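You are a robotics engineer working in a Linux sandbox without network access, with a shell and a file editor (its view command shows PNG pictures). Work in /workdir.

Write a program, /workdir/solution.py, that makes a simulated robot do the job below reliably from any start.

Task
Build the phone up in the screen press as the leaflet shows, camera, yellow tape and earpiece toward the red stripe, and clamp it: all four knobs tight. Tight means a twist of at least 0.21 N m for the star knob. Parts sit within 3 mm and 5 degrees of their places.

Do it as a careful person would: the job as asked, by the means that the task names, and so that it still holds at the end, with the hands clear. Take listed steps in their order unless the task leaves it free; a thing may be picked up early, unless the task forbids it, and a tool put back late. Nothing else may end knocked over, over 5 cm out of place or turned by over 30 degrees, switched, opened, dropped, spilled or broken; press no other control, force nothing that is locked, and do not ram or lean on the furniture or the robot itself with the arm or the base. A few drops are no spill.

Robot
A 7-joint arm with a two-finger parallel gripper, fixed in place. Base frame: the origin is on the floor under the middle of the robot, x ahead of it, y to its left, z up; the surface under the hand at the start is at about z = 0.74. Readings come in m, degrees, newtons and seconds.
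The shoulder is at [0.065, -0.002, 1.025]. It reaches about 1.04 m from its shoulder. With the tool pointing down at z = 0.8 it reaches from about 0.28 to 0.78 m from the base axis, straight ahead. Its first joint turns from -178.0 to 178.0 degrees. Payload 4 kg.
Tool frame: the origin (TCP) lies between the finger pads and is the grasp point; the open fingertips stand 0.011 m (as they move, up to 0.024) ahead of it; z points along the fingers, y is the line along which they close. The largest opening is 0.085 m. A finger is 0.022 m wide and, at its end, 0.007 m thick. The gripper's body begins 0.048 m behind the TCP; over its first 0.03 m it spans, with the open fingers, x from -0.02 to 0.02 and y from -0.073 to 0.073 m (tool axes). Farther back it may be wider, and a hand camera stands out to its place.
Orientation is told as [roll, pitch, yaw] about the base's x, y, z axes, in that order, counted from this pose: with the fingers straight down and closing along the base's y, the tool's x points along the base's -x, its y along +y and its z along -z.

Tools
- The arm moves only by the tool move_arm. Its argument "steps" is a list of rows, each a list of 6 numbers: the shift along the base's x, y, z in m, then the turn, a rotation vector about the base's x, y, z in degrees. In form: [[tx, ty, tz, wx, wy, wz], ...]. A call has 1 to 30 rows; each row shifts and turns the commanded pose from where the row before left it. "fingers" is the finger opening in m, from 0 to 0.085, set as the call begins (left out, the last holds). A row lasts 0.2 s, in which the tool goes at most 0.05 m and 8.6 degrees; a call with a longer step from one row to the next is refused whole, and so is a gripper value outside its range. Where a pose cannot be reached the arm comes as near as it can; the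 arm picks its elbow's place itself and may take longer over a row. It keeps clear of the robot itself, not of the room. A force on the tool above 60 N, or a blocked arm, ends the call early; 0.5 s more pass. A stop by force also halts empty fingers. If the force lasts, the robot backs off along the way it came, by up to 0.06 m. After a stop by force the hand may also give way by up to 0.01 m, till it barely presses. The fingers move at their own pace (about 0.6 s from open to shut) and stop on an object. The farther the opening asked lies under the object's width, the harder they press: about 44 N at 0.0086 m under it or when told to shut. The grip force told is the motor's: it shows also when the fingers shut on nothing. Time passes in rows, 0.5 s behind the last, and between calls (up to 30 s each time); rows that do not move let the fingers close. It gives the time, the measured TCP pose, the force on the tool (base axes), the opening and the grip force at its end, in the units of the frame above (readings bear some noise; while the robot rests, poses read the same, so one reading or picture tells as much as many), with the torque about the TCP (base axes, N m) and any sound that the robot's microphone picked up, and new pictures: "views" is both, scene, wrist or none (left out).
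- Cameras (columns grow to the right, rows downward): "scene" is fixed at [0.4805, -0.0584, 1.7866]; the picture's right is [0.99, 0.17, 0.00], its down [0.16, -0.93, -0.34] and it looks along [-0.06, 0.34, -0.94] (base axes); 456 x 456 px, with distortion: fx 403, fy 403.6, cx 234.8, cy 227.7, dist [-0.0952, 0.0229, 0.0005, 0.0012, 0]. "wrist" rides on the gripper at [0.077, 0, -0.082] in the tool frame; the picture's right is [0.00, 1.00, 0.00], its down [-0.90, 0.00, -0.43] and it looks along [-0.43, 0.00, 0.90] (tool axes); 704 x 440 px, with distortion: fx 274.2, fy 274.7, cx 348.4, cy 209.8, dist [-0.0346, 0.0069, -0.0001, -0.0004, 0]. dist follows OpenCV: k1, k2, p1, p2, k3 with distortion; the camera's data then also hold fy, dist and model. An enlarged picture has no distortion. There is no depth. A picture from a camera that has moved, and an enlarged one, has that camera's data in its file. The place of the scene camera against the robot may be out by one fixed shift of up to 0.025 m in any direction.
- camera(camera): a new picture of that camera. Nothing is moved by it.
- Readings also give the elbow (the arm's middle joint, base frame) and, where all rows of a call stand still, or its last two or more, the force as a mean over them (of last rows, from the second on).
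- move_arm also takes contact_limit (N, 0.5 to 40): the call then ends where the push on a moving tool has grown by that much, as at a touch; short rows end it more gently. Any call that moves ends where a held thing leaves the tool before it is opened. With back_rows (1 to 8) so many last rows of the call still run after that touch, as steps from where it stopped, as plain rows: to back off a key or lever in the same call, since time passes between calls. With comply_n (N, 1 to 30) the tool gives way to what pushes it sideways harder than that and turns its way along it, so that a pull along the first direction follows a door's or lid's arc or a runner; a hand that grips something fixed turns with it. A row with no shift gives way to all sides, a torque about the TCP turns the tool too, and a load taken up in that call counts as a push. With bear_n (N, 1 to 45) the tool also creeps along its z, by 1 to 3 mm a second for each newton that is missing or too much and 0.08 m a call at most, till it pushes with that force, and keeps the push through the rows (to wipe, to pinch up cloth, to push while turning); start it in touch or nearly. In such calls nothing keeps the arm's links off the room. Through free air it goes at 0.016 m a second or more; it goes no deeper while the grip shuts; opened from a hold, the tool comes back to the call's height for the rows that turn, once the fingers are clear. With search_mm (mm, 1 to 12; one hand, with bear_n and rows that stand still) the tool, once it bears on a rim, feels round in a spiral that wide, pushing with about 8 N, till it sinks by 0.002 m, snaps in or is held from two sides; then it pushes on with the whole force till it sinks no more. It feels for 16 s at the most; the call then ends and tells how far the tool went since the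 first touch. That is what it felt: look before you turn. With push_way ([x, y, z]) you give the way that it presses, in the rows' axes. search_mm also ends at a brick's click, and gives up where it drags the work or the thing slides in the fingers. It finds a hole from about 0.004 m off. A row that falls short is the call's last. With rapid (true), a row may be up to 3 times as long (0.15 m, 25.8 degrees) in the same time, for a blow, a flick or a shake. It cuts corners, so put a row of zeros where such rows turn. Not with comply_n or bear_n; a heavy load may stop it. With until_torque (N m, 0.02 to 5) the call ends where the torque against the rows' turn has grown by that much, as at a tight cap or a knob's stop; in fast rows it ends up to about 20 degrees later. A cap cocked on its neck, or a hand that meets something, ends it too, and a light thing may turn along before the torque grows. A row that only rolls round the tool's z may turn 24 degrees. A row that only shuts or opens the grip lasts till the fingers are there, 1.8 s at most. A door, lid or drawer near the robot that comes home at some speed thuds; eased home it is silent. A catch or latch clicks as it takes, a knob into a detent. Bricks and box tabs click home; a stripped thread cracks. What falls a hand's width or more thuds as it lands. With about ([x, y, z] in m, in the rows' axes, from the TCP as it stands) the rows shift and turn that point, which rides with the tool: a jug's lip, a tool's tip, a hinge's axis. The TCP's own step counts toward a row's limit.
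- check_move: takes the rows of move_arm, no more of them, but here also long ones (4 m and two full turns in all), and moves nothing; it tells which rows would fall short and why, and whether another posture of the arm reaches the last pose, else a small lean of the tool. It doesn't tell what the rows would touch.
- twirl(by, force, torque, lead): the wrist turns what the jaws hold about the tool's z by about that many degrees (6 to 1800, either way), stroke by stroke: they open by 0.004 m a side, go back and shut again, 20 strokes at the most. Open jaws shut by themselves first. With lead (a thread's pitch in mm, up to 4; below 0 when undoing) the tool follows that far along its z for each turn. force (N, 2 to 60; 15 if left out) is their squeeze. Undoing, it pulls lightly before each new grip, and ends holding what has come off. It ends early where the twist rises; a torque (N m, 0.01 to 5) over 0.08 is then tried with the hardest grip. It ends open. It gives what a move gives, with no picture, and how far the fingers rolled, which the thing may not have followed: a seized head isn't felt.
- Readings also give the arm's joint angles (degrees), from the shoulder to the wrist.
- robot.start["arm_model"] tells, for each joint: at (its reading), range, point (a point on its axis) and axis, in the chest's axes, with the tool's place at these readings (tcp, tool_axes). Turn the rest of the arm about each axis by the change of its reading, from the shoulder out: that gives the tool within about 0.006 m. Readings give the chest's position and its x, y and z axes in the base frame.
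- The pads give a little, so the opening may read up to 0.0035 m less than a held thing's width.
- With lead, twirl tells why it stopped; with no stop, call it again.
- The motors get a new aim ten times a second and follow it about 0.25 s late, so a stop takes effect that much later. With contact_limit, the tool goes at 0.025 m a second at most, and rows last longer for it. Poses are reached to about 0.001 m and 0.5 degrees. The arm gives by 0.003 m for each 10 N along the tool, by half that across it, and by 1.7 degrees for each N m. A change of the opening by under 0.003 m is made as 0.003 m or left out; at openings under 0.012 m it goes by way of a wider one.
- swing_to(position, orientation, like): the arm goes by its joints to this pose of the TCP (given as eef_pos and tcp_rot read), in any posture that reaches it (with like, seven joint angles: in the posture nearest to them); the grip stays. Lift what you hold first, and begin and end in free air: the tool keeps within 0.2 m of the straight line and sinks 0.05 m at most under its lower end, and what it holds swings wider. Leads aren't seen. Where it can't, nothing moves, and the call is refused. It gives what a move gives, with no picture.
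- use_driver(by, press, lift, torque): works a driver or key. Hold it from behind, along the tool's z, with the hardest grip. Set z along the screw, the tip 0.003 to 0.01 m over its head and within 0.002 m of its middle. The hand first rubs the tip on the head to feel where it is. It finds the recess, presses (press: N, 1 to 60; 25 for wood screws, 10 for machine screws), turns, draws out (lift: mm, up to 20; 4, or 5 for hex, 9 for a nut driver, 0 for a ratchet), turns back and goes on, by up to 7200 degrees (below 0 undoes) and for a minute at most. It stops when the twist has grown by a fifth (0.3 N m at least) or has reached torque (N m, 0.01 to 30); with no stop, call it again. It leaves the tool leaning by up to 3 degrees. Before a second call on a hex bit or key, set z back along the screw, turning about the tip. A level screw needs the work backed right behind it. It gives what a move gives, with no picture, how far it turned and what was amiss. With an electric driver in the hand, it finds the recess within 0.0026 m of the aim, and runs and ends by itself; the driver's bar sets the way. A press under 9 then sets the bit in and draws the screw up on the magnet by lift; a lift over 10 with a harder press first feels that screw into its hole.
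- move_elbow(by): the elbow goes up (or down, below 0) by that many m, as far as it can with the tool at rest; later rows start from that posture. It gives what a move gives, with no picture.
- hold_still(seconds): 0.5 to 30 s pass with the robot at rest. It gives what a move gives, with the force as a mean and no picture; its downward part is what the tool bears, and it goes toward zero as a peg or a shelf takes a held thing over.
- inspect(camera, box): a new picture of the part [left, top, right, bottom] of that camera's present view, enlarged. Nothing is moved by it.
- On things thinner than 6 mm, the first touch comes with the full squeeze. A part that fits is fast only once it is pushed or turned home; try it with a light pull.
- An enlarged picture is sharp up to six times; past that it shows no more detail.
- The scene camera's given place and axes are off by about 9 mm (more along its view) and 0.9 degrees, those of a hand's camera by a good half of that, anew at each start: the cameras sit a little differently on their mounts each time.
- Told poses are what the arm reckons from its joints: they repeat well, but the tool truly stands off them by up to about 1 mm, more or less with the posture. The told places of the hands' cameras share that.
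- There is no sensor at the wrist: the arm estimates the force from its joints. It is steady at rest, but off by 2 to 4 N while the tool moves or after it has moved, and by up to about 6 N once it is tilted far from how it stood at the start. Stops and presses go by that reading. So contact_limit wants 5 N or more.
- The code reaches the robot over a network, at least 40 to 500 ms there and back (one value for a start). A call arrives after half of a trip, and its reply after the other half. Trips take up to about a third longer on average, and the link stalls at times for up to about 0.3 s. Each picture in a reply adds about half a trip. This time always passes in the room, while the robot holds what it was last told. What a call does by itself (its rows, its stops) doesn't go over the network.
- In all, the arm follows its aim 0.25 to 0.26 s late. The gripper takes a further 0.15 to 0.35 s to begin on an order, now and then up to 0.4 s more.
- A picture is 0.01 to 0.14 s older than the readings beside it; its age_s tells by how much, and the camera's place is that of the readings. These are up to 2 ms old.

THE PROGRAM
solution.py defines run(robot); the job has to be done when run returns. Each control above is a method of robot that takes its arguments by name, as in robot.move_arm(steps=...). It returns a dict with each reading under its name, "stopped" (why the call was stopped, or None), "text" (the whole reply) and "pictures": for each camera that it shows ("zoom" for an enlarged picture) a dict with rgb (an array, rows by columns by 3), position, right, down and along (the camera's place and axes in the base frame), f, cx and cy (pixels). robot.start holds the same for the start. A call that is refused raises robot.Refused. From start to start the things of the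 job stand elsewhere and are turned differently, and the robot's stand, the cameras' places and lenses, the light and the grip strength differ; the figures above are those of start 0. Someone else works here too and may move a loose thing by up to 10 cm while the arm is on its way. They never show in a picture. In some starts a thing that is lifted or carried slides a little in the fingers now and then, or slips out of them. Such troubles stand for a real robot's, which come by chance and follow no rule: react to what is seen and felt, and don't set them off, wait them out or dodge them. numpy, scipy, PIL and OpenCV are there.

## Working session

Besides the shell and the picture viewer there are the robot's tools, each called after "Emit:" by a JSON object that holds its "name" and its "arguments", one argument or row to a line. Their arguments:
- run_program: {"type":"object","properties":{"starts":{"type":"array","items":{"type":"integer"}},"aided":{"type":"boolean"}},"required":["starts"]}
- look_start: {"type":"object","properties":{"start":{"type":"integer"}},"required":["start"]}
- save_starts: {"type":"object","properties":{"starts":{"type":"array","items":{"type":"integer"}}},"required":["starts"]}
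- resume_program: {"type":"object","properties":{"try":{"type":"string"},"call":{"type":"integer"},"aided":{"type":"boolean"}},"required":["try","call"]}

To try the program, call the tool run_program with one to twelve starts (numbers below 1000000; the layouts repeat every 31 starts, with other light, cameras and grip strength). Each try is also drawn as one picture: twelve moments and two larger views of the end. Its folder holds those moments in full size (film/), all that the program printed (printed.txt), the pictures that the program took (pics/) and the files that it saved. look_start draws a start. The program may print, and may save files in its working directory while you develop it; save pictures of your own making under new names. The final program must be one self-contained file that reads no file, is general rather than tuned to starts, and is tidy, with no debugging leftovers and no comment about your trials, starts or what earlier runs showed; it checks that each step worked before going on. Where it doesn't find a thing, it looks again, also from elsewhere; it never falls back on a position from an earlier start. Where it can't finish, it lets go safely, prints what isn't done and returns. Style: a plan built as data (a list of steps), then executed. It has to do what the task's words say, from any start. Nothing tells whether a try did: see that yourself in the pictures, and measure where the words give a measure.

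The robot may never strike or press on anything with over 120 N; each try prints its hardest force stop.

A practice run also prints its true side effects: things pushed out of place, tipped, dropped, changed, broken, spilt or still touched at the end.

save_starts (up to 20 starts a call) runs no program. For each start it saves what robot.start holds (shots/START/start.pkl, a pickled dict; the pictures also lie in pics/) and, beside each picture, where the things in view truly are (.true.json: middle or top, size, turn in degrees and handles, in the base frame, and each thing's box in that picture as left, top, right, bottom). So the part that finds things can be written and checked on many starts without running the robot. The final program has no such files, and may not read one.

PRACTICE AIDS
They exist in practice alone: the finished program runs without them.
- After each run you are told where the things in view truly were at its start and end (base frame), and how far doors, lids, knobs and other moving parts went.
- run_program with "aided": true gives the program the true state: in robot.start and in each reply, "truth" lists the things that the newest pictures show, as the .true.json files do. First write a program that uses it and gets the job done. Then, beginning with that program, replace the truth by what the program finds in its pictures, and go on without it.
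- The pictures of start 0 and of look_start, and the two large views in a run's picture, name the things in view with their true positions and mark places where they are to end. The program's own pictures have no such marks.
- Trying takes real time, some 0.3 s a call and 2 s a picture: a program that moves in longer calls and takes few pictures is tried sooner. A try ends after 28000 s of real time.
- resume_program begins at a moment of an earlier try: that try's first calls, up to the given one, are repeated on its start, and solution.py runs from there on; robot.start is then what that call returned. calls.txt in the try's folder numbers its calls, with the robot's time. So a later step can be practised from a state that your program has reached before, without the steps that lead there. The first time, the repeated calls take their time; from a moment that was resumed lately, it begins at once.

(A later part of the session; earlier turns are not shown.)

Emit:
{"name": "run_program", "arguments": {
  "starts": [20,21,22,23,24,25]
}}

```text
start 20: the program ran to its end; ended at 2689 s after 1332 calls; force stops 0; side effects: none; picture: runs/068_start20/film.png
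truly, at the start (base frame, m): gold phone housing middle [0.275, 0.367, 0.76], turned -32.0 degrees; blue logic board middle [0.167, 0.471, 0.758], turned -32.0 degrees; flat phone battery middle [0.225, 0.564, 0.758], turned -32.0 degrees; new phone screen middle [0.323, 0.443, 0.758], turned -32.0 degrees; orange pressure pad middle [0.371, 0.519, 0.76], turned -32.0 degrees; blue corner stop middle [0.586, 0.374, 0.751], turned 94.0 degrees; blue corner stop middle [0.477, 0.04, 0.751], turned 40.0 degrees; blue corner stop middle [0.74, -0.139, 0.746], turned 153.0 degrees; blue corner stop middle [0.771, -0.027, 0.751], turned -105.0 degrees; clamp bar middle [0.624, 0.189, 0.761], turned -45.0 degrees; clamp bar middle [0.663, 0.15, 0.761], turned -45.0 degrees; yellow spacer middle [0.493, 0.38, 0.745], turned 33.0 degrees; yellow spacer middle [0.431, 0.149, 0.745], turned 132.0 degrees; yellow spacer middle [0.789, 0.027, 0.753], turned 87.0 degrees; yellow spacer middle [0.859, -0.013, 0.745], turned -84.0 degrees; star knob middle [0.621, 0.299, 0.75], turned 66.0 degrees
truly, at the end (base frame, m): gold phone housing middle [0.474, 0.291, 0.762], turned -45.0 degrees; new phone screen middle [0.474, 0.29, 0.767], turned -45.0 degrees; orange pressure pad middle [0.474, 0.29, 0.774], turned -45.0 degrees; blue corner stop middle [0.41, 0.313, 0.76], turned 135.0 degrees; blue corner stop middle [0.45, 0.353, 0.76], turned 45.0 degrees; blue corner stop middle [0.537, 0.267, 0.76], turned -45.0 degrees; blue corner stop middle [0.497, 0.227, 0.76], turned -134.0 degrees; clamp bar middle [0.452, 0.313, 0.783], turned 135.0 degrees; clamp bar middle [0.497, 0.267, 0.783], turned -45.0 degrees; yellow spacer middle [0.485, 0.345, 0.793], turned 36.0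 degrees; yellow spacer middle [0.464, 0.234, 0.793], turned 76.0 degrees; yellow spacer middle [0.53, 0.3, 0.793], turned -21.0 degrees; star knob middle [0.418, 0.279, 0.808], turned 81.0 degrees; star knob middle [0.484, 0.346, 0.808], turned -68.0 degrees; star knob middle [0.463, 0.234, 0.808], turned 82.0 degrees; star knob middle [0.53, 0.3, 0.808], turned 21.0 degrees
done: survey
corner stops: the part is not where it was; trying again
done: corner stops
done: housing
done: logic board
done: battery
done: screen
done: pressure pad
done: clamp bars
done: spacers
done: star knobs
done: clamp

start 21: the program ran to its end; ended at 2616 s after 1189 calls; force stops 0; side effects: none; picture: runs/068_start21/film.png
truly, at the start (base frame, m): gold phone housing middle [0.163, 0.426, 0.76], turned -44.0 degrees; blue logic board middle [0.078, 0.549, 0.758], turned -44.0 degrees; flat phone battery middle [0.154, 0.629, 0.758], turned -44.0 degrees; new phone screen middle [0.226, 0.491, 0.758], turned -44.0 degrees; orange pressure pad middle [0.288, 0.556, 0.76], turned -44.0 degrees; blue corner stop middle [0.253, 0.331, 0.751], turned -127.0 degrees; blue corner stop middle [0.762, 0.045, 0.751], turned -24.0 degrees; blue corner stop middle [0.586, -0.058, 0.748], turned 170.0 degrees; blue corner stop middle [0.592, 0.169, 0.759], turned 47.0 degrees; clamp bar middle [0.553, 0.26, 0.761], turned -45.0 degrees; clamp bar middle [0.593, 0.22, 0.761], turned -45.0 degrees; yellow spacer middle [0.71, -0.009, 0.745], turned -124.0 degrees; yellow spacer middle [0.506, 0.406, 0.745], turned 50.0 degrees; yellow spacer middle [0.324, 0.292, 0.745], turned -171.0 degrees; yellow spacer middle [0.502, 0.179, 0.753], turned 174.0 degrees; star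 knob middle [0.555, 0.369, 0.75], turned 71.0 degrees
truly, at the end (base frame, m): gold phone housing middle [0.403, 0.361, 0.762], turned -45.0 degrees; new phone screen middle [0.403, 0.361, 0.767], turned -45.0 degrees; orange pressure pad middle [0.403, 0.36, 0.774], turned 135.0 degrees; blue corner stop middle [0.38, 0.423, 0.76], turned 45.0 degrees; blue corner stop middle [0.34, 0.384, 0.76], turned 135.0 degrees; blue corner stop middle [0.466, 0.337, 0.76], turned -45.0 degrees; blue corner stop middle [0.426, 0.297, 0.761], turned -135.0 degrees; clamp bar middle [0.381, 0.383, 0.783], turned -45.0 degrees; clamp bar middle [0.426, 0.337, 0.783], turned 135.0 degrees; yellow spacer middle [0.393, 0.306, 0.793], turned -129.0 degrees; yellow spacer middle [0.414, 0.417, 0.793], turned -173.0 degrees; yellow spacer middle [0.459, 0.37, 0.793], turned -144.0 degrees; star knob middle [0.347, 0.35, 0.808], turned -44.0 degrees; star knob middle [0.414, 0.416, 0.808], turned 54.0 degrees; star knob middle [0.393, 0.305, 0.808], turned 171.0 degrees; star knob middle [0.459, 0.371, 0.808], turned -67.0 degrees
done: survey
done: corner stops
done: housing
done: logic board
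done: battery
done: screen
done: pressure pad
done: clamp bars
spacers: the fingers met something on their way to the part; trying again
done: spacers
done: star knobs
done: clamp

start 22: the program ran to its end; ended at 2970 s after 1276 calls; force stops 0; side effects: none; picture: runs/068_start22/film.png
truly, at the start (base frame, m): gold phone housing middle [0.0, 0.604, 0.76], turned -49.0 degrees; blue logic board middle [-0.073, 0.735, 0.758], turned -49.0 degrees; flat phone battery middle [0.01, 0.807, 0.758], turned -49.0 degrees; new phone screen middle [0.068, 0.663, 0.758], turned -49.0 degrees; orange pressure pad middle [0.136, 0.722, 0.76], turned -49.0 degrees; blue corner stop middle [0.314, 0.201, 0.75], turned 106.0 degrees; blue corner stop middle [0.142, 0.473, 0.751], turned -162.0 degrees; blue corner stop middle [0.535, 0.279, 0.759], turned 6.0 degrees; blue corner stop middle [0.343, 0.307, 0.754], turned -163.0 degrees; clamp bar middle [0.412, 0.402, 0.761], turned -45.0 degrees; clamp bar middle [0.451, 0.362, 0.761], turned -45.0 degrees; yellow spacer middle [0.392, 0.459, 0.745], turned 18.0 degrees; yellow spacer middle [0.463, 0.272, 0.753], turned -46.0 degrees; yellow spacer middle [0.585, 0.141, 0.745], turned 40.0 degrees; yellow spacer middle [0.223, 0.347, 0.745], turned 155.0 degrees; star knob middle [0.39, 0.531, 0.75], turned 28.0 degrees
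truly, at the end (base frame, m): gold phone housing middle [0.262, 0.502, 0.762], turned -45.0 degrees; new phone screen middle [0.261, 0.502, 0.767], turned -45.0 degrees; orange pressure pad middle [0.262, 0.502, 0.774], turned -45.0 degrees; blue corner stop middle [0.285, 0.439, 0.76], turned -134.0 degrees; blue corner stop middle [0.325, 0.479, 0.76], turned -45.0 degrees; blue corner stop middle [0.198, 0.525, 0.76], turned 135.0 degrees; blue corner stop middle [0.239, 0.565, 0.76], turned 45.0 degrees; clamp bar middle [0.24, 0.524, 0.783], turned -45.0 degrees; clamp bar middle [0.285, 0.48, 0.783], turned -45.0 degrees; yellow spacer middle [0.206, 0.492, 0.793], turned -13.0 degrees; yellow spacer middle [0.251, 0.447, 0.793], turned -46.0 degrees; yellow spacer middle [0.318, 0.513, 0.793], turned -110.0 degrees; yellow spacer middle [0.272, 0.558, 0.793], turned -90.0 degrees; star knob middle [0.206, 0.491, 0.808], turned -95.0 degrees; star knob middle [0.317, 0.513, 0.808], turned -129.0 degrees; star knob middle [0.251, 0.446, 0.808], turned 88.0 degrees
done: survey
corner stops: the part is not where it was; trying again
done: corner stops
done: housing
done: logic board
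done: battery
done: screen
done: pressure pad
done: clamp bars
done: spacers
done: star knobs
done: clamp

start 23: the program ran to its end; ended at 2877 s after 1335 calls; force stops 0; side effects: none; picture: runs/068_start23/film.png
truly, at the start (base frame, m): gold phone housing middle [0.188, 0.508, 0.76], turned -36.0 degrees; blue logic board middle [0.086, 0.618, 0.758], turned -36.0 degrees; flat phone battery middle [0.15, 0.707, 0.758], turned -36.0 degrees; new phone screen middle [0.24, 0.581, 0.758], turned -36.0 degrees; orange pressure pad middle [0.293, 0.654, 0.76], turned -36.0 degrees; blue corner stop middle [0.714, 0.125, 0.759], turned 73.0 degrees; blue corner stop middle [0.368, 0.257, 0.751], turned 25.0 degrees; blue corner stop middle [0.586, 0.401, 0.751], turned -169.0 degrees; blue corner stop middle [0.794, 0.273, 0.746], turned 165.0 degrees; clamp bar middle [0.606, 0.297, 0.761], turned -44.0 degrees; clamp bar middle [0.646, 0.258, 0.761], turned -44.0 degrees; yellow spacer middle [0.346, 0.313, 0.745], turned -65.0 degrees; yellow spacer middle [0.618, 0.02, 0.753], turned -110.0 degrees; yellow spacer middle [0.398, 0.303, 0.745], turned -112.0 degrees; yellow spacer middle [0.834, 0.177, 0.753], turned 49.0 degrees; star knob middle [0.543, 0.445, 0.75], turned -89.0 degrees
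truly, at the end (base frame, m): gold phone housing middle [0.438, 0.396, 0.762], turned -45.0 degrees; new phone screen middle [0.438, 0.396, 0.767], turned -44.0 degrees; orange pressure pad middle [0.437, 0.395, 0.774], turned 135.0 degrees; blue corner stop middle [0.375, 0.419, 0.761], turned 134.0 degrees; blue corner stop middle [0.415, 0.459, 0.76], turned 45.0 degrees; blue corner stop middle [0.462, 0.332, 0.761], turned -134.0 degrees; blue corner stop middle [0.502, 0.373, 0.76], turned -46.0 degrees; clamp bar middle [0.415, 0.418, 0.783], turned 136.0 degrees; clamp bar middle [0.461, 0.373, 0.783], turned -45.0 degrees; yellow spacer middle [0.495, 0.406, 0.793], turned 14.0 degrees; yellow spacer middle [0.428, 0.341, 0.793], turned 56.0 degrees; yellow spacer middle [0.384, 0.385, 0.793], turned -90.0 degrees; yellow spacer middle [0.448, 0.451, 0.793], turned 121.0 degrees; star knob middle [0.494, 0.406, 0.808], turned 22.0 degrees; star knob middle [0.428, 0.34, 0.808], turned -130.0 degrees; star knob middle [0.383, 0.385, 0.808], turned 179.0 degrees
done: survey
done: corner stops
done: housing
done: logic board
done: battery
done: screen
done: pressure pad
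done: clamp bars
done: spacers
looking for a part: no place to look from
done: star knobs
done: clamp

start 24: the program ran to its end; ended at 2600 s after 1226 calls; force stops 0; side effects: none; picture: runs/068_start24/film.png
truly, at the start (base frame, m): gold phone housing middle [0.289, 0.485, 0.76], turned -35.0 degrees; blue logic board middle [0.186, 0.594, 0.758], turned -35.0 degrees; flat phone battery middle [0.249, 0.684, 0.758], turned -35.0 degrees; new phone screen middle [0.34, 0.559, 0.758], turned -35.0 degrees; orange pressure pad middle [0.392, 0.633, 0.76], turned -35.0 degrees; blue corner stop middle [0.636, 0.449, 0.751], turned 164.0 degrees; blue corner stop middle [0.897, 0.145, 0.751], turned 137.0 degrees; blue corner stop middle [0.852, 0.07, 0.746], turned -90.0 degrees; blue corner stop middle [0.734, 0.117, 0.759], turned 72.0 degrees; clamp bar middle [0.659, 0.295, 0.761], turned -45.0 degrees; clamp bar middle [0.699, 0.256, 0.761], turned -45.0 degrees; yellow spacer middle [0.462, 0.292, 0.745], turned 166.0 degrees; yellow spacer middle [0.503, 0.255, 0.745], turned 6.0 degrees; yellow spacer middle [0.754, 0.042, 0.753], turned 128.0 degrees; yellow spacer middle [0.689, 0.106, 0.753], turned 73.0 degrees; star knob middle [0.457, 0.227, 0.75], turned -152.0 degrees
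truly, at the end (base frame, m): gold phone housing middle [0.51, 0.396, 0.762], turned -45.0 degrees; new phone screen middle [0.509, 0.396, 0.767], turned -45.0 degrees; orange pressure pad middle [0.51, 0.396, 0.774], turned 135.0 degrees; blue corner stop middle [0.572, 0.373, 0.76], turned -45.0 degrees; blue corner stop middle [0.532, 0.333, 0.76], turned -135.0 degrees; blue corner stop middle [0.486, 0.459, 0.76], turned 45.0 degrees; blue corner stop middle [0.446, 0.42, 0.76], turned 135.0 degrees; clamp bar middle [0.487, 0.418, 0.783], turned -45.0 degrees; clamp bar middle [0.532, 0.373, 0.783], turned 135.0 degrees; yellow spacer middle [0.499, 0.341, 0.793], turned -169.0 degrees; yellow spacer middle [0.52, 0.451, 0.793], turned -44.0 degrees; yellow spacer middle [0.565, 0.406, 0.793], turned 27.0 degrees; star knob middle [0.453, 0.385, 0.808], turned -96.0 degrees; star knob middle [0.499, 0.34, 0.808], turned -64.0 degrees; star knob middle [0.52, 0.452, 0.808], turned -151.0 degrees; star knob middle [0.565, 0.406, 0.808], turned 116.0 degrees
done: survey
corner stops: the part is not where it was; trying again
done: corner stops
done: housing
done: logic board
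done: battery
done: screen
done: pressure pad
done: clamp bars
spacers: the fingers met something on their way to the part; trying again
done: spacers
done: star knobs
done: clamp

start 25: the program ran to its end; ended at 2184 s after 1133 calls; force stops 0; side effects: none; picture: runs/068_start25/film.png
truly, at the start (base frame, m): gold phone housing middle [0.33, 0.522, 0.76], turned -97.0 degrees; blue logic board middle [0.377, 0.665, 0.758], turned -97.0 degrees; flat phone battery middle [0.486, 0.652, 0.758], turned -97.0 degrees; new phone screen middle [0.419, 0.512, 0.758], turned -97.0 degrees; orange pressure pad middle [0.509, 0.501, 0.76], turned -97.0 degrees; blue corner stop middle [0.396, 0.132, 0.746], turned 134.0 degrees; blue corner stop middle [0.288, -0.146, 0.759], turned -73.0 degrees; blue corner stop middle [0.477, -0.022, 0.759], turned -110.0 degrees; blue corner stop middle [0.457, -0.179, 0.751], turned -113.0 degrees; clamp bar middle [0.475, 0.093, 0.761], turned -90.0 degrees; clamp bar middle [0.475, 0.037, 0.761], turned -90.0 degrees; yellow spacer middle [0.549, 0.257, 0.745], turned 26.0 degrees; yellow spacer middle [0.32, 0.304, 0.745], turned -67.0 degrees; yellow spacer middle [0.338, -0.216, 0.745], turned -81.0 degrees; yellow spacer middle [0.283, 0.215, 0.745], turned -68.0 degrees; star knob middle [0.258, -0.067, 0.75], turned 31.0 degrees
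truly, at the end (base frame, m): gold phone housing middle [0.439, 0.27, 0.762], turned -90.0 degrees; new phone screen middle [0.44, 0.27, 0.768], turned -90.0 degrees; orange pressure pad middle [0.441, 0.27, 0.774], turned -90.0 degrees; blue corner stop middle [0.468, 0.331, 0.76], turned 0.0 degrees; blue corner stop middle [0.412, 0.209, 0.76], turned 180.0 degrees; blue corner stop middle [0.412, 0.331, 0.76], turned 90.0 degrees; blue corner stop middle [0.468, 0.209, 0.76], turned -90.0 degrees; clamp bar middle [0.44, 0.302, 0.783], turned -90.0 degrees; clamp bar middle [0.44, 0.238, 0.783], turned -90.0 degrees; yellow spacer middle [0.487, 0.238, 0.793], turned -85.0 degrees; yellow spacer middle [0.487, 0.302, 0.793], turned 110.0 degrees; yellow spacer middle [0.394, 0.302, 0.793], turned 86.0 degrees; yellow spacer middle [0.394, 0.239, 0.793], turned 154.0 degrees; star knob middle [0.258, -0.067, 0.75], turned 31.0 degrees; star knob middle [0.487, 0.302, 0.811], turned -130.0 degrees; star knob middle [0.393, 0.238, 0.811], turned -172.0 degrees
done: survey
done: corner stops
done: housing
done: logic board
done: battery
done: screen
done: pressure pad
done: clamp bars
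spacers: the part is not where it was; trying again
done: spacers
stopped: Hopeless('the part is nowhere in sight')
not done: star knobs, clamp
```

View /workdir/runs/068_start25/film.png

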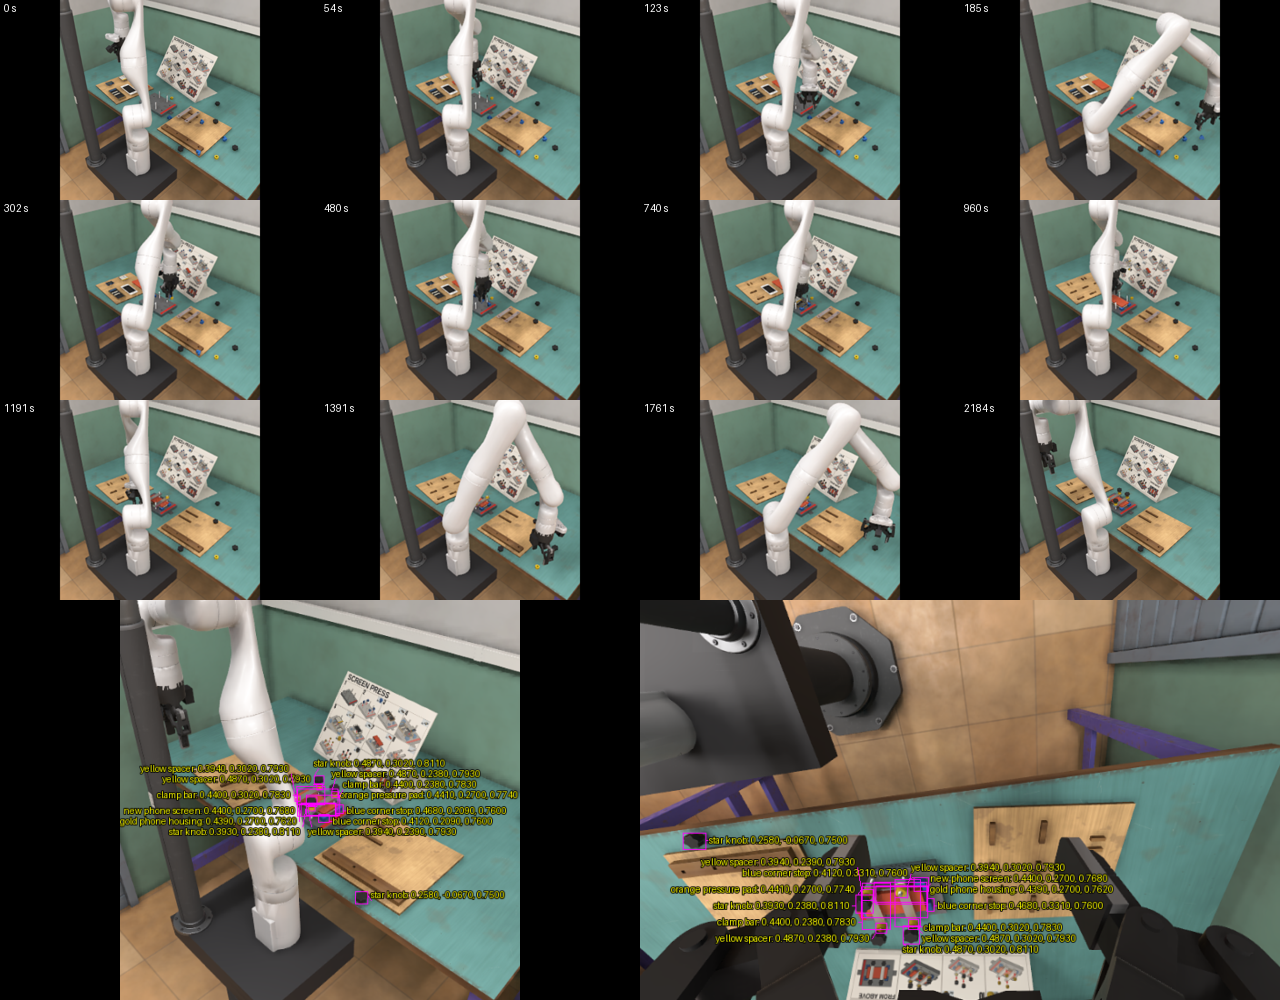

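```bash
cd /workdir && ls runs/068_start25 runs/068_start25/pics | head -30; ls runs/068_start25/pics | wc -l; tail -60 runs/068_start25/calls.txt | cut -c1-170
```

```text
runs/068_start25:
calls.txt
film
film.png
pics
printed.txt
solution.py

runs/068_start25/pics:
000_scene.json
000_scene.png
000_wrist.json
000_wrist.png
003_wrist.json
003_wrist.png
007_wrist.json
007_wrist.png
011_wrist.json
011_wrist.png
015_wrist.json
015_wrist.png
018_wrist.json
018_wrist.png
022_wrist.json
022_wrist.png
026_wrist.json
026_wrist.png
029_wrist.json
029_wrist.png
033_wrist.json
672
1074 2051.9 s hold_still
1075 2052.2 s camera
1076 2054.1 s swing_to
1077 2055.4 s hold_still
1078 2055.7 s camera
1079 2065.5 s swing_to
1080 2066.8 s hold_still
1081 2067.0 s camera
1082 2067.4 s inspect
1083 2074.7 s swing_to
1084 2076.0 s hold_still
1085 2076.3 s inspect
1086 2080.5 s swing_to
1087 2081.8 s hold_still
1088 2082.1 s inspect
1089 2084.3 s swing_to
1090 2085.6 s hold_still
1091 2085.9 s inspect
1092 2095.4 s swing_to
1093 2096.8 s hold_still
1094 2097.0 s camera
1095 2099.1 s swing_to
1096 2100.4 s hold_still
1097 2100.7 s camera
1098 2103.3 s swing_to
1099 2104.6 s hold_still
1100 2104.8 s camera
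1101 2106.7 s swing_to
1102 2108.1 s hold_still
1103 2108.4 s camera
1104 2110.4 s swing_to
1105 2111.7 s hold_still
1106 2111.9 s camera
1107 2113.8 s swing_to
1108 2115.2 s hold_still
1109 2115.4 s camera
1110 2118.2 s swing_to
1111 2119.5 s hold_still
1112 2119.8 s camera
1113 2126.4 s swing_to
1114 2127.8 s hold_still
1115 2128.0 s camera
1116 2129.9 s swing_to
1117 2131.3 s hold_still
1118 2131.5 s camera
1119 2148.3 s swing_to
1120 2149.4 s swing_to
1121 2150.8 s hold_still
1122 2151.0 s camera
1123 2151.4 s inspect
1124 2161.3 s swing_to
1125 2162.7 s hold_still
1126 2162.9 s inspect
1127 2167.3 s swing_to
1128 2168.7 s hold_still
1129 2168.9 s inspect
1130 2175.4 s swing_to
1131 2176.7 s hold_still
1132 2176.9 s inspect
1133 2183.4 s swing_to
```

```bash
cd /workdir; ls runs | tail -20; ls runs/068_start25/pics | tail -40; cat runs/068_start25/printed.txt | tail -30
```

```text
066_start1061
066_start1062
066_start1063
066_start1064
066_start1065
066_start1066
066_start1067
067_start1068
067_start1069
067_start1070
067_start1071
067_start1072
067_start1073
067_start1089
068_start20
068_start21
068_start22
068_start23
068_start24
068_start25
922_zoom.json
922_zoom.png
925_zoom.json
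925_zoom.png
930_zoom.json
930_zoom.png
936_zoom.json
936_zoom.png
942_zoom.json
942_zoom.png
943_zoom.json
943_zoom.png
947_zoom.json
947_zoom.png
948_zoom.json
948_zoom.png
952_zoom.json
952_zoom.png
959_zoom.json
959_zoom.png
960_zoom.json
960_zoom.png
965_zoom.json
965_zoom.png
966_zoom.json
966_zoom.png
971_wrist.json
971_wrist.png
972_zoom.json
972_zoom.png
977_zoom.json
977_zoom.png
984_zoom.json
984_zoom.png
990_zoom.json
990_zoom.png
996_zoom.json
996_zoom.png
997_zoom.json
997_zoom.png
done: survey
done: corner stops
done: housing
done: logic board
done: battery
done: screen
done: pressure pad
done: clamp bars
spacers: the part is not where it was; trying again
done: spacers
stopped: Hopeless('the part is nowhere in sight')
not done: star knobs, clamp
```

```bash
cd /workdir; cat src/60_bench.py src/25_chart.py
```

```text
# ---------------------------------------------------------------- what is known of the bench

FLAT_PARTS = {HOUSING: 1, BOARD: 1, BATTERY: 1, SCREEN: 1, PAD: 1, BAR: 2}
PHONE_PARTS, SMALL_PARTS = (HOUSING, BOARD, BATTERY, SCREEN, PAD), (STOP, KNOB, SPACER)
BLOBS = {STOP: (6, 110, 1400), KNOB: (10, 190, 1900), SPACER: (3, 130, 1100)}
ROUGH = {STOP: cylinder(0, 0, 15, -12, 12), KNOB: cylinder(0, 0, 17, -12, 14), SPACER: cylinder(0, 0, 12, -12, 6)}


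@dataclass(eq=False)
class Thing:
    """A part. Until it is `measured`, a small part's pose tells no more than its place.

    The part with the least `doubt` is taken first. `tries` counts the attempts since it was last lifted,
    and `wound` the degrees by which a knob has been turned onto its stud.
    """
    shape: Shape
    T: np.ndarray
    measured: bool = False
    doubt: float = 0.0
    tries: int = 0
    wound: float = 0.0

    @property
    def rough(self):
        return self.shape in ROUGH and not self.measured

    @property
    def middle(self):
        return self.T[:3, 3] if self.rough else apply(self.T, self.shape.middle)

    @property
    def solids(self):
        return [ROUGH[self.shape]] if self.rough else self.shape.solids


class Bench:
    """The table, the fixtures on it, the loose parts and those that are built in.

    `duds` are places that only seemed to hold a part, and `spots` bare places to set one down on.
    `failed_grips` and `set_downs` are remembered so that a new try goes another way.
    """

    def __init__(self, shoulder):
        self.shoulder, self.level, self.outline = shoulder, TABLE_LEVEL, None
        self.fixtures, self.loose, self.built = {}, [], []
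        self.duds, self.spots, self.failed_grips, self.set_downs = [], [], [], []

    @property
    def press(self):
        return self.fixtures[PRESS]

    def guide(self, step):
        return next((thing for thing in self.built if thing.shape is step.guide), Thing(PRESS, self.press))

    def vacant(self, step):
        """The seats of a step that have no part yet."""
        return [T for T in (self.guide(step).T @ place for place in step.seats)
                if not any(thing.shape is step.shape and gap(thing.T[:3, 3], T[:3, 3]) < 0.02 for thing in self.built)]

    def inland(self, points):
        """How far points lie inside the table's edge."""
        return reduce(np.minimum, (-a * points[..., 0] - b * points[..., 1] - c for a, b, c in self.outline))

    def bodies(self, but=None):
        fixed = [(solid, T) for shape, T in self.fixtures.items() for solid in shape.solids]
        return fixed + [(solid, thing.T) for thing in self.built + self.loose
                        if thing is not but and not thing.rough for solid in thing.solids]

    def firm(self, but=None):
        """The obstacles that must not be touched."""
        result = [Box(pose(p=(0, 0, self.level - 1)), np.array([3, 3, 1.0]))]
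        for shape, T in self.fixtures.items():
            if shape is LEAFLET:
                result += boxes([block(-216, 216, 0, 345, -40, 3)], T @ LEAFLET_LEAN)
                result += boxes([block(-216, 216, 160, 260, 0, 150), block(-216, 216, 10, 260, 0, 6)], T)
            else:
                result += boxes(shape.solids, T)
        for thing in self.built + [thing for thing in self.loose if thing.shape in FLAT_PARTS]:
            if thing is not but:
                result += boxes(thing.solids, thing.T)
        return result

    def movable(self, but=None):
        return [box for thing in self.loose if thing is not but and thing.shape in SMALL_PARTS
                for box in boxes(thing.solids, thing.T)]

    def ground(self, point):
        """The height of what a thing at this place lies on."""
        heights = [self.level]
        supports = [(shape, T) for shape, T in self.fixtures.items() if shape is not LEAFLET]
        supports += [(thing.shape, thing.T) for thing in self.built if thing.shape in FLAT_PARTS]
        for shape, T in supports:
            for box in boxes(shape.solids, T) if gap(T[:3, 3], point) < shape.radius else ():
                if box.half[:2].min() > 8 * MM and (np.abs(apply(inv(box.T), point))[:2] < box.half[:2]).all():
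                    heights.append(box.T[2, 3] + box.half[2])
        return max(heights)

    def chart(self, views, middle, half, cell=2 * MM, height=14 * MM, screens=()):
        """A chart of a place, and which of its cells are free table top."""
        leaflet = placed(LEAFLET, self.fixtures[LEAFLET]) if LEAFLET in self.fixtures else []
        chart = Chart(views, np.r_[middle[:2], self.level + height], half, cell, leaflet + list(screens))
        near = np.linalg.norm((chart.points - self.shoulder)[..., :2], axis=-1) < REACH
        if self.outline is None:
            _, labels, stats, _ = cv2.connectedComponentsWithStats(np.uint8(chart.shares['table'] > 0.6))
            table = (labels > 0) & (stats[labels, 4] * cell ** 2 > 0.02)
            if not table.any():
                raise Trouble('the table is not in sight')
            edge = table & (cv2.erode(np.uint8(table), None, borderValue=0) == 0)
            self.outline = ConvexHull(chart.points[edge][:, :2]).equations
        return chart, near & chart.seen & (self.inland(chart.points) > -12 * MM)

    def find_fixtures(self, views):
        chart, free = self.chart(views, self.shoulder, REACH + 0.1, 2.5 * MM)
        for shape in (LEAFLET, PRESS, TRAY, RACK):
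            T, score = chart.find(shape.pattern, free)
            if score > 0.6 and not (shape is PRESS and PRESS in self.fixtures):
                T[2, 3] = self.level + (PRESS_HEIGHT * MM if shape is PRESS else 0)
                if shape is not PRESS:
                    T = fit(shape, T, views, (10, 5, 2), belief(T, (8, 8, 0.1), (0.01, 0.01, 3)), self.bodies()).T
                self.fixtures[shape] = T
                taken = (T @ flat(0, 0.5), 215, 500) if shape is LEAFLET else (T, 95, 66)
                free &= ~chart.inside(*taken)

    def find_flat(self, shape, chart, free, but=None):
        """The likeliest place of a flat part in a chart, or None."""
        for thing in self.built + self.loose:
            if thing.shape in FLAT_PARTS and thing is not but:
                free = free & ~chart.inside(thing.T, *(thing.shape.points.max(0)[:2] / MM + 7))
        T, score = chart.find(shape.pattern, free & (self.inland(chart.points) > 0.02))
        T[2, 3] = self.level + REST_HEIGHT * MM
        return Thing(shape, T) if score > 0.6 else None

    def missing(self, shape):
        """How many parts of a shape are not accounted for."""
        return FLAT_PARTS.get(shape, 4) - sum(thing.shape is shape for thing in self.built + self.loose)

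    def add_blobs(self, shape, chart, paint, ground, bare):
        """List the blobs of paint with the size of a small part and ground around them, as far as parts are missing."""
        core, least, most = BLOBS[shape]
        mask = cv2.morphologyEx(np.uint8(paint > 0.5), cv2.MORPH_OPEN, disc(core * MM / chart.cell))
        count, labels = cv2.connectedComponents(mask)
        found = []
        for blob in (labels == k for k in range(1, count)):
            middle, area = chart.points[blob].mean(0), blob.sum() * (chart.cell / MM) ** 2
            away = np.linalg.norm(chart.points - middle, axis=-1) / MM
            ring = (away > 21) & (away < 27) & bare
            quality = (paint[blob].mean() * ground[ring].sum() / max(ring.sum(), 1)
                       * min(self.inland(middle) / 0.03 + 0.7, 1)
                       * 0.75 ** sum(kind is shape and gap(place, middle) < 0.02 for kind, place in self.duds))
            listed = any(gap(thing.middle, middle) < 17 * MM for thing in self.loose
                         if thing.shape is shape or (thing.shape, shape) == (KNOB, SPACER))
            if least < area < most and away[blob].max() < 35 and quality > 0.35 and not listed:
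                found.append((quality, middle))
        for quality, middle in sorted(found, key=lambda blob: -blob[0])[:max(self.missing(shape), 0)]:
            floor = self.ground(middle)
            in_the_way = floor > self.level + REST_HEIGHT * MM
            self.loose.append(Thing(shape, flat(*middle[:2], floor + 12 * MM), doubt=1 - quality - in_the_way))

    def find_small(self, chart, free):
        """Add the small parts that lie on the table, the tray or the rack."""
        bare = ~chart.inside(self.press, 99, 70) & ~chart.inside(self.press, 118, 15)
        for thing in self.built + self.loose:
            if thing.shape in FLAT_PARTS:
                bare &= ~chart.inside(thing.T, *(thing.shape.points.max(0)[:2] / MM + 4))
        for shape in SMALL_PARTS:
            paint = chart.shares[SMALL_PAINTS[shape][0]] * (free & bare)
            self.add_blobs(shape, chart, paint, chart.shares['ground'] + chart.shares['blue'], bare)

    def find_strays(self, shape, views):
        """Add the small parts of a shape that have fallen on the press or on the parts that wait on the tray."""
        alike = [thing for thing in self.built + self.loose
                 if thing.shape is shape or (thing in self.loose and thing.shape in (HOUSING, BOARD, BATTERY, KNOB))]
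        screens = [(solid, thing.T) for thing in alike for solid in thing.solids]
        for place in (self.fixtures[fixture] for fixture in (PRESS, TRAY) if fixture in self.fixtures):
            if self.missing(shape) > 0:
                chart, free = self.chart(views, place[:3, 3], 0.17, height=0.032, screens=screens)
                paint = chart.shares['dim' if shape is KNOB else SMALL_PAINTS[shape][0]] * free
                self.add_blobs(shape, chart, paint, 0.6 * (1 - paint), free)

    def refresh(self, views, middle, half=0.14):
        """Bring the list of the small parts about a place up to date."""
        for thing in [thing for thing in self.loose if thing.shape in SMALL_PARTS and gap(thing.middle, middle) < half]:
            spot, _ = self.chart(views, thing.middle, 9 * MM, height=thing.middle[2] - self.level)
            if spot.seen.all() and sum(spot.shares[paint] for paint in SMALL_PAINTS[thing.shape]).mean() < 0.25:
                self.loose.remove(thing)
        self.find_small(*self.chart(views, middle, half))

    def find_parts(self, views):
        """List anew all parts that are not built in, and the bare spots to set one down on."""
        chart, free = self.chart(views, self.shoulder, REACH)
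        self.loose = []
        for shape in FLAT_PARTS:
            home = self.fixtures.get(RACK if shape is BAR else TRAY)
            tried = np.any([chart.inside(pose(p=place), 25, 25) for kind, place in self.duds if kind is shape], 0)
            areas = [free & ~tried & (home is None or chart.inside(home, 150, 150)), free & ~tried, free]
            for _ in range(self.missing(shape)):
                thing = next(filter(None, (self.find_flat(shape, chart, area) for area in areas)), None)
                self.loose += [thing] if thing else []
        self.find_small(chart, free)
        for shape in {TRAY, RACK} & set(self.fixtures):
            for ledge in boxes(shape.solids[1:], self.fixtures[shape]):
                free &= ~chart.inside(ledge.T, *ledge.half[:2] / MM + 5)
        room = np.maximum(*(cv2.distanceTransform(cv2.medianBlur(np.uint8(free & (chart.shares[paint] > 0.5)), 5),
                                                  cv2.DIST_L2, 5) for paint in ('table', 'wood')))
        self.spots = [(point, space) for point, space in zip(chart.points[::10, ::10].reshape(-1, 3),
                                                             room[::10, ::10].ravel() * chart.cell) if space > 0.03]

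    def awkwardness(self, point, space):
        """How bad a place is for a part to lie on, given the free space around it."""
        leaflet = apply(inv(self.fixtures[LEAFLET]), point)[:2] if LEAFLET in self.fixtures else np.ones(2)
        beside = np.linalg.norm(np.maximum(np.abs(leaflet - [0, 0.13]) - [0.21, 0.13], 0))
        return (abs(gap(point, self.shoulder) - 0.53) * 2 + max(0.08 - space, 0) * 10 + max(0.2 - beside, 0) * 2
                + max(0.12 - self.inland(point), 0) * 3)

    def ways_out(self, thing):
        """A few shifts with nothing in their way, those first that take a part to a better place."""
        body = apply(thing.T, part_skin(thing.shape))
        body = body[body[:, 2] > body[:, 2].min() + 2 * MM]
        tall = [box for box in self.firm(thing) + self.movable(thing) if box.T[2, 3] + box.half[2] > body[:, 2].min()]
        now = clearance(body, tall)

        def cost(way):
            jammed = now - min(clearance(body + share * way, tall) for share in (0.15, 0.4, 0.7))
            return self.awkwardness(thing.middle + way, clearance(body + way, tall, 0.08)) + 200 * max(jammed, 0)

        ways = sorted(circle(0, 0, 28, 0, 24), key=cost)[:3] + sorted(circle(0, 0, 8, 0, 12), key=cost)
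        return [way for way in ways if clearance(body + way, tall) > min(now, 0) - 1 * MM] or ways

    def bare_spots(self, thing):
        """A few places to set a part down on, with room for the hand on all sides, the best first."""
        def cost(spot):
            point, space = spot
            space = min([space] + [gap(point, other.middle) - other.shape.radius
                                   for other in self.loose if other is not thing])
            return self.awkwardness(point, space) + 0.3 * gap(point, self.press[:3, 3]) + 0.2 * gap(point, thing.middle)

        chosen = []
        for point, _ in sorted(self.spots, key=cost):
            if len(chosen) < 4 and all(gap(point, other) > 0.05 for other in chosen):
                chosen.append(np.r_[point[:2], self.ground(point)])
        return chosen


PAINTS = ('table', 'wood', 'blue', 'yellow', 'red', 'plain', 'white', 'black', 'dim')


def disc(size):
    return cv2.getStructuringElement(cv2.MORPH_ELLIPSE, (int(size) | 1,) * 2)


def blown_out(view, blur):
    """Hues, each with the mask of the pixels that are too bright for the camera to show it."""
    raw = cv2.GaussianBlur(np.float32(view.rgb), (0, 0), blur)
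    r, g, b = cv2.split(raw * view.gains / view.gains[1])
    return [(TABLE_HUE, (g > 245) & (np.maximum(r, raw[..., 0]) < np.minimum(b, g - 15))),
            (WOOD_HUE, (raw[..., 0] > 250) & (g > 215) & (b > 0.58 * g) & (b < 0.86 * g)),
            (PAD_HUE, (raw[..., 0] > 250) & (r > 1.5 * g) & (b > 0.45 * g))]


@lru_cache(maxsize=4)
def paints(view, blur=0.7):
    """For each pixel, how well it fits each of the PAINTS, from 0 to 1. Dim is darker than all around it."""
    r, g, b = cv2.split(view.smooth(blur) + 6)
    red, blue, light = np.log(r / g), np.log(b / g), np.log(r + g + b)
    for hue, mask in blown_out(view, blur):
        red[mask], blue[mask] = hue

    def above(value, low, high):
        return np.clip((value - low) / (high - low), 0, 1)

    shares = {'blue': above(blue, 0.1, 0.22) * above(-red, 0.0, 0.15),
              'yellow': above(-blue - 2 * red, 0.2, 0.4) * above(red, -0.15, -0.05) * above(-blue, 0.25, 0.4),
              'red': above(red + 0.5 * blue, 0.25, 0.4)}
    rest = 1 - np.maximum.reduce(list(shares.values()))
    shares['table'] = rest * above(-red, 0.08, 0.18)
    shares['wood'] = rest * above(red - blue, 0.28, 0.42) * above(red, 0.0, 0.1)
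    ground = light[np.maximum(shares['table'], shares['wood']) > 0.9]
    light = light - min(np.median(ground if len(ground) > 100 else light), np.log(580))
    shares['black'] = above(-light, 0.55, 0.9) * rest
    shares['plain'] = np.maximum(rest - shares['table'] - shares['wood'], shares['black'])
    shares['white'] = shares['plain'] * above(light, -0.1, 0.2)
    cell = 2 * MM * view.scale(view.on_level([view.size / 2], TABLE_LEVEL)[0])
    coarse = cv2.resize(light, None, fx=1 / cell, fy=1 / cell, interpolation=cv2.INTER_AREA)
    around = cv2.morphologyEx(coarse, cv2.MORPH_CLOSE, disc(25))
    shares['dim'] = shares['plain'] * above(cv2.resize(around, light.shape[::-1]) - light, 0.1, 0.3)
    return np.dstack([shares[name] for name in PAINTS])


class Chart:
    """The paints in some views, laid out as seen from above on the level of `middle`, but for the `screens`."""

    def __init__(self, views, middle, half, cell=2 * MM, screens=()):
        ticks = np.arange(-half, half, cell)
        self.cell, self.points = cell, middle + np.stack(np.meshgrid(ticks, ticks, [0.0]), -1)[:, :, 0]
        total = np.zeros(self.points.shape[:2] + (len(PAINTS),), np.float32)
        weight = np.zeros(self.points.shape[:2], np.float32)
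        for view in views:
            hidden, shares = np.float32(view.cover(view.hand, 5)), paints(view)
            for band in (slice(first, first + 150) for first in range(0, len(ticks), 150)):
                points = self.points[band]
                pixels, rays = view.project(points), unit(points - view.eye)
                seen = view.shows(pixels, 2) & (view.sample(hidden, pixels) == 0) & (rays @ view.T[:3, 2] > 0.4)
                beyond = points + rays * (TABLE_LEVEL - middle[2]) / rays[..., 2:]
                for solid, T in screens:
                    seen[seen] = ~solid.hides(apply(inv(T), view.eye), apply(inv(T), beyond[seen]), 4 * MM)
                w = np.float32(seen * rays[..., 2] ** 20)
                total[band] += np.dstack([view.sample(shares[..., k:k + 4], pixels) for k in (0, 4, 8)]) * w[..., None]
                weight[band] += w
        total /= np.maximum(weight, 1e-9)[..., None]
        self.seen, self.shares = weight > 1e-9, dict(zip(PAINTS, np.moveaxis(total, 2, 0)))
        self.shares['ground'] = np.minimum(self.shares['table'] + self.shares['wood'], 1)

    def inside(self, T, half_x, half_y):
        """Which cells lie in a rectangle (mm) about a pose."""
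        return (np.abs(apply(inv(T), self.points)[..., :2]) < np.array([half_x, half_y]) * MM).all(-1)

    def find(self, pattern, allowed, step=4):
        """The pose that best fits a pattern of (paint, x0, x1, y0, y1) patches, and its score."""
        rows, columns = np.nonzero(allowed & (self.shares[pattern[0][0]] > 0.3))
        if not len(rows):
            return np.eye(4), 0.0
        pad = int(max(np.abs(patch[1:]).max() for patch in pattern) * 1.5 * MM / self.cell) + 2
        width = allowed.shape[1] + 2 * pad
        cells = (rows + pad) * width + columns + pad
        maps = {patch[0]: np.pad(cv2.GaussianBlur(self.shares[patch[0]], (0, 0), 1), pad).ravel()
                for patch in pattern}
        spots = [np.stack(np.meshgrid(np.linspace(x0, x1, int(np.clip((x1 - x0) / 6, 1, 5)) + 1),
                                      np.linspace(y0, y1, int(np.clip((y1 - y0) / 6, 1, 5)) + 1)), -1).reshape(-1, 2)
                 for _, x0, x1, y0, y1 in pattern]
        first = spots[0].mean(0)

        def search(cells, yaws):
            best = 0.0, cells[0], 0.0
            for yaw in yaws:
                R, score = turn(Z, yaw)[:2, :2], 1.0
                for patch, points in zip(pattern, spots):
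                    offsets = np.int64(np.round((points - first) @ R.T * MM / self.cell)) @ [1, width]
                    score = score * (0.1 + 0.9 * maps[patch[0]].take(cells[:, None] + offsets, mode='clip').mean(1))
                best = max(best, (score.max(), cells[score.argmax()], yaw))
            return best

        _, cell, yaw = search(cells[::1 + len(cells) // 3000], np.arange(-180, 180, step))
        near = np.hypot(cells // width - cell // width, cells % width - cell % width) < 10
        score, cell, yaw = search(cells[near], yaw + np.arange(-2 * step, 2 * step, 0.5))
        T = flat(*self.points[cell // width - pad, cell % width - pad], yaw) @ flat(*-first * MM)
        return T, score ** (1 / len(pattern))
```

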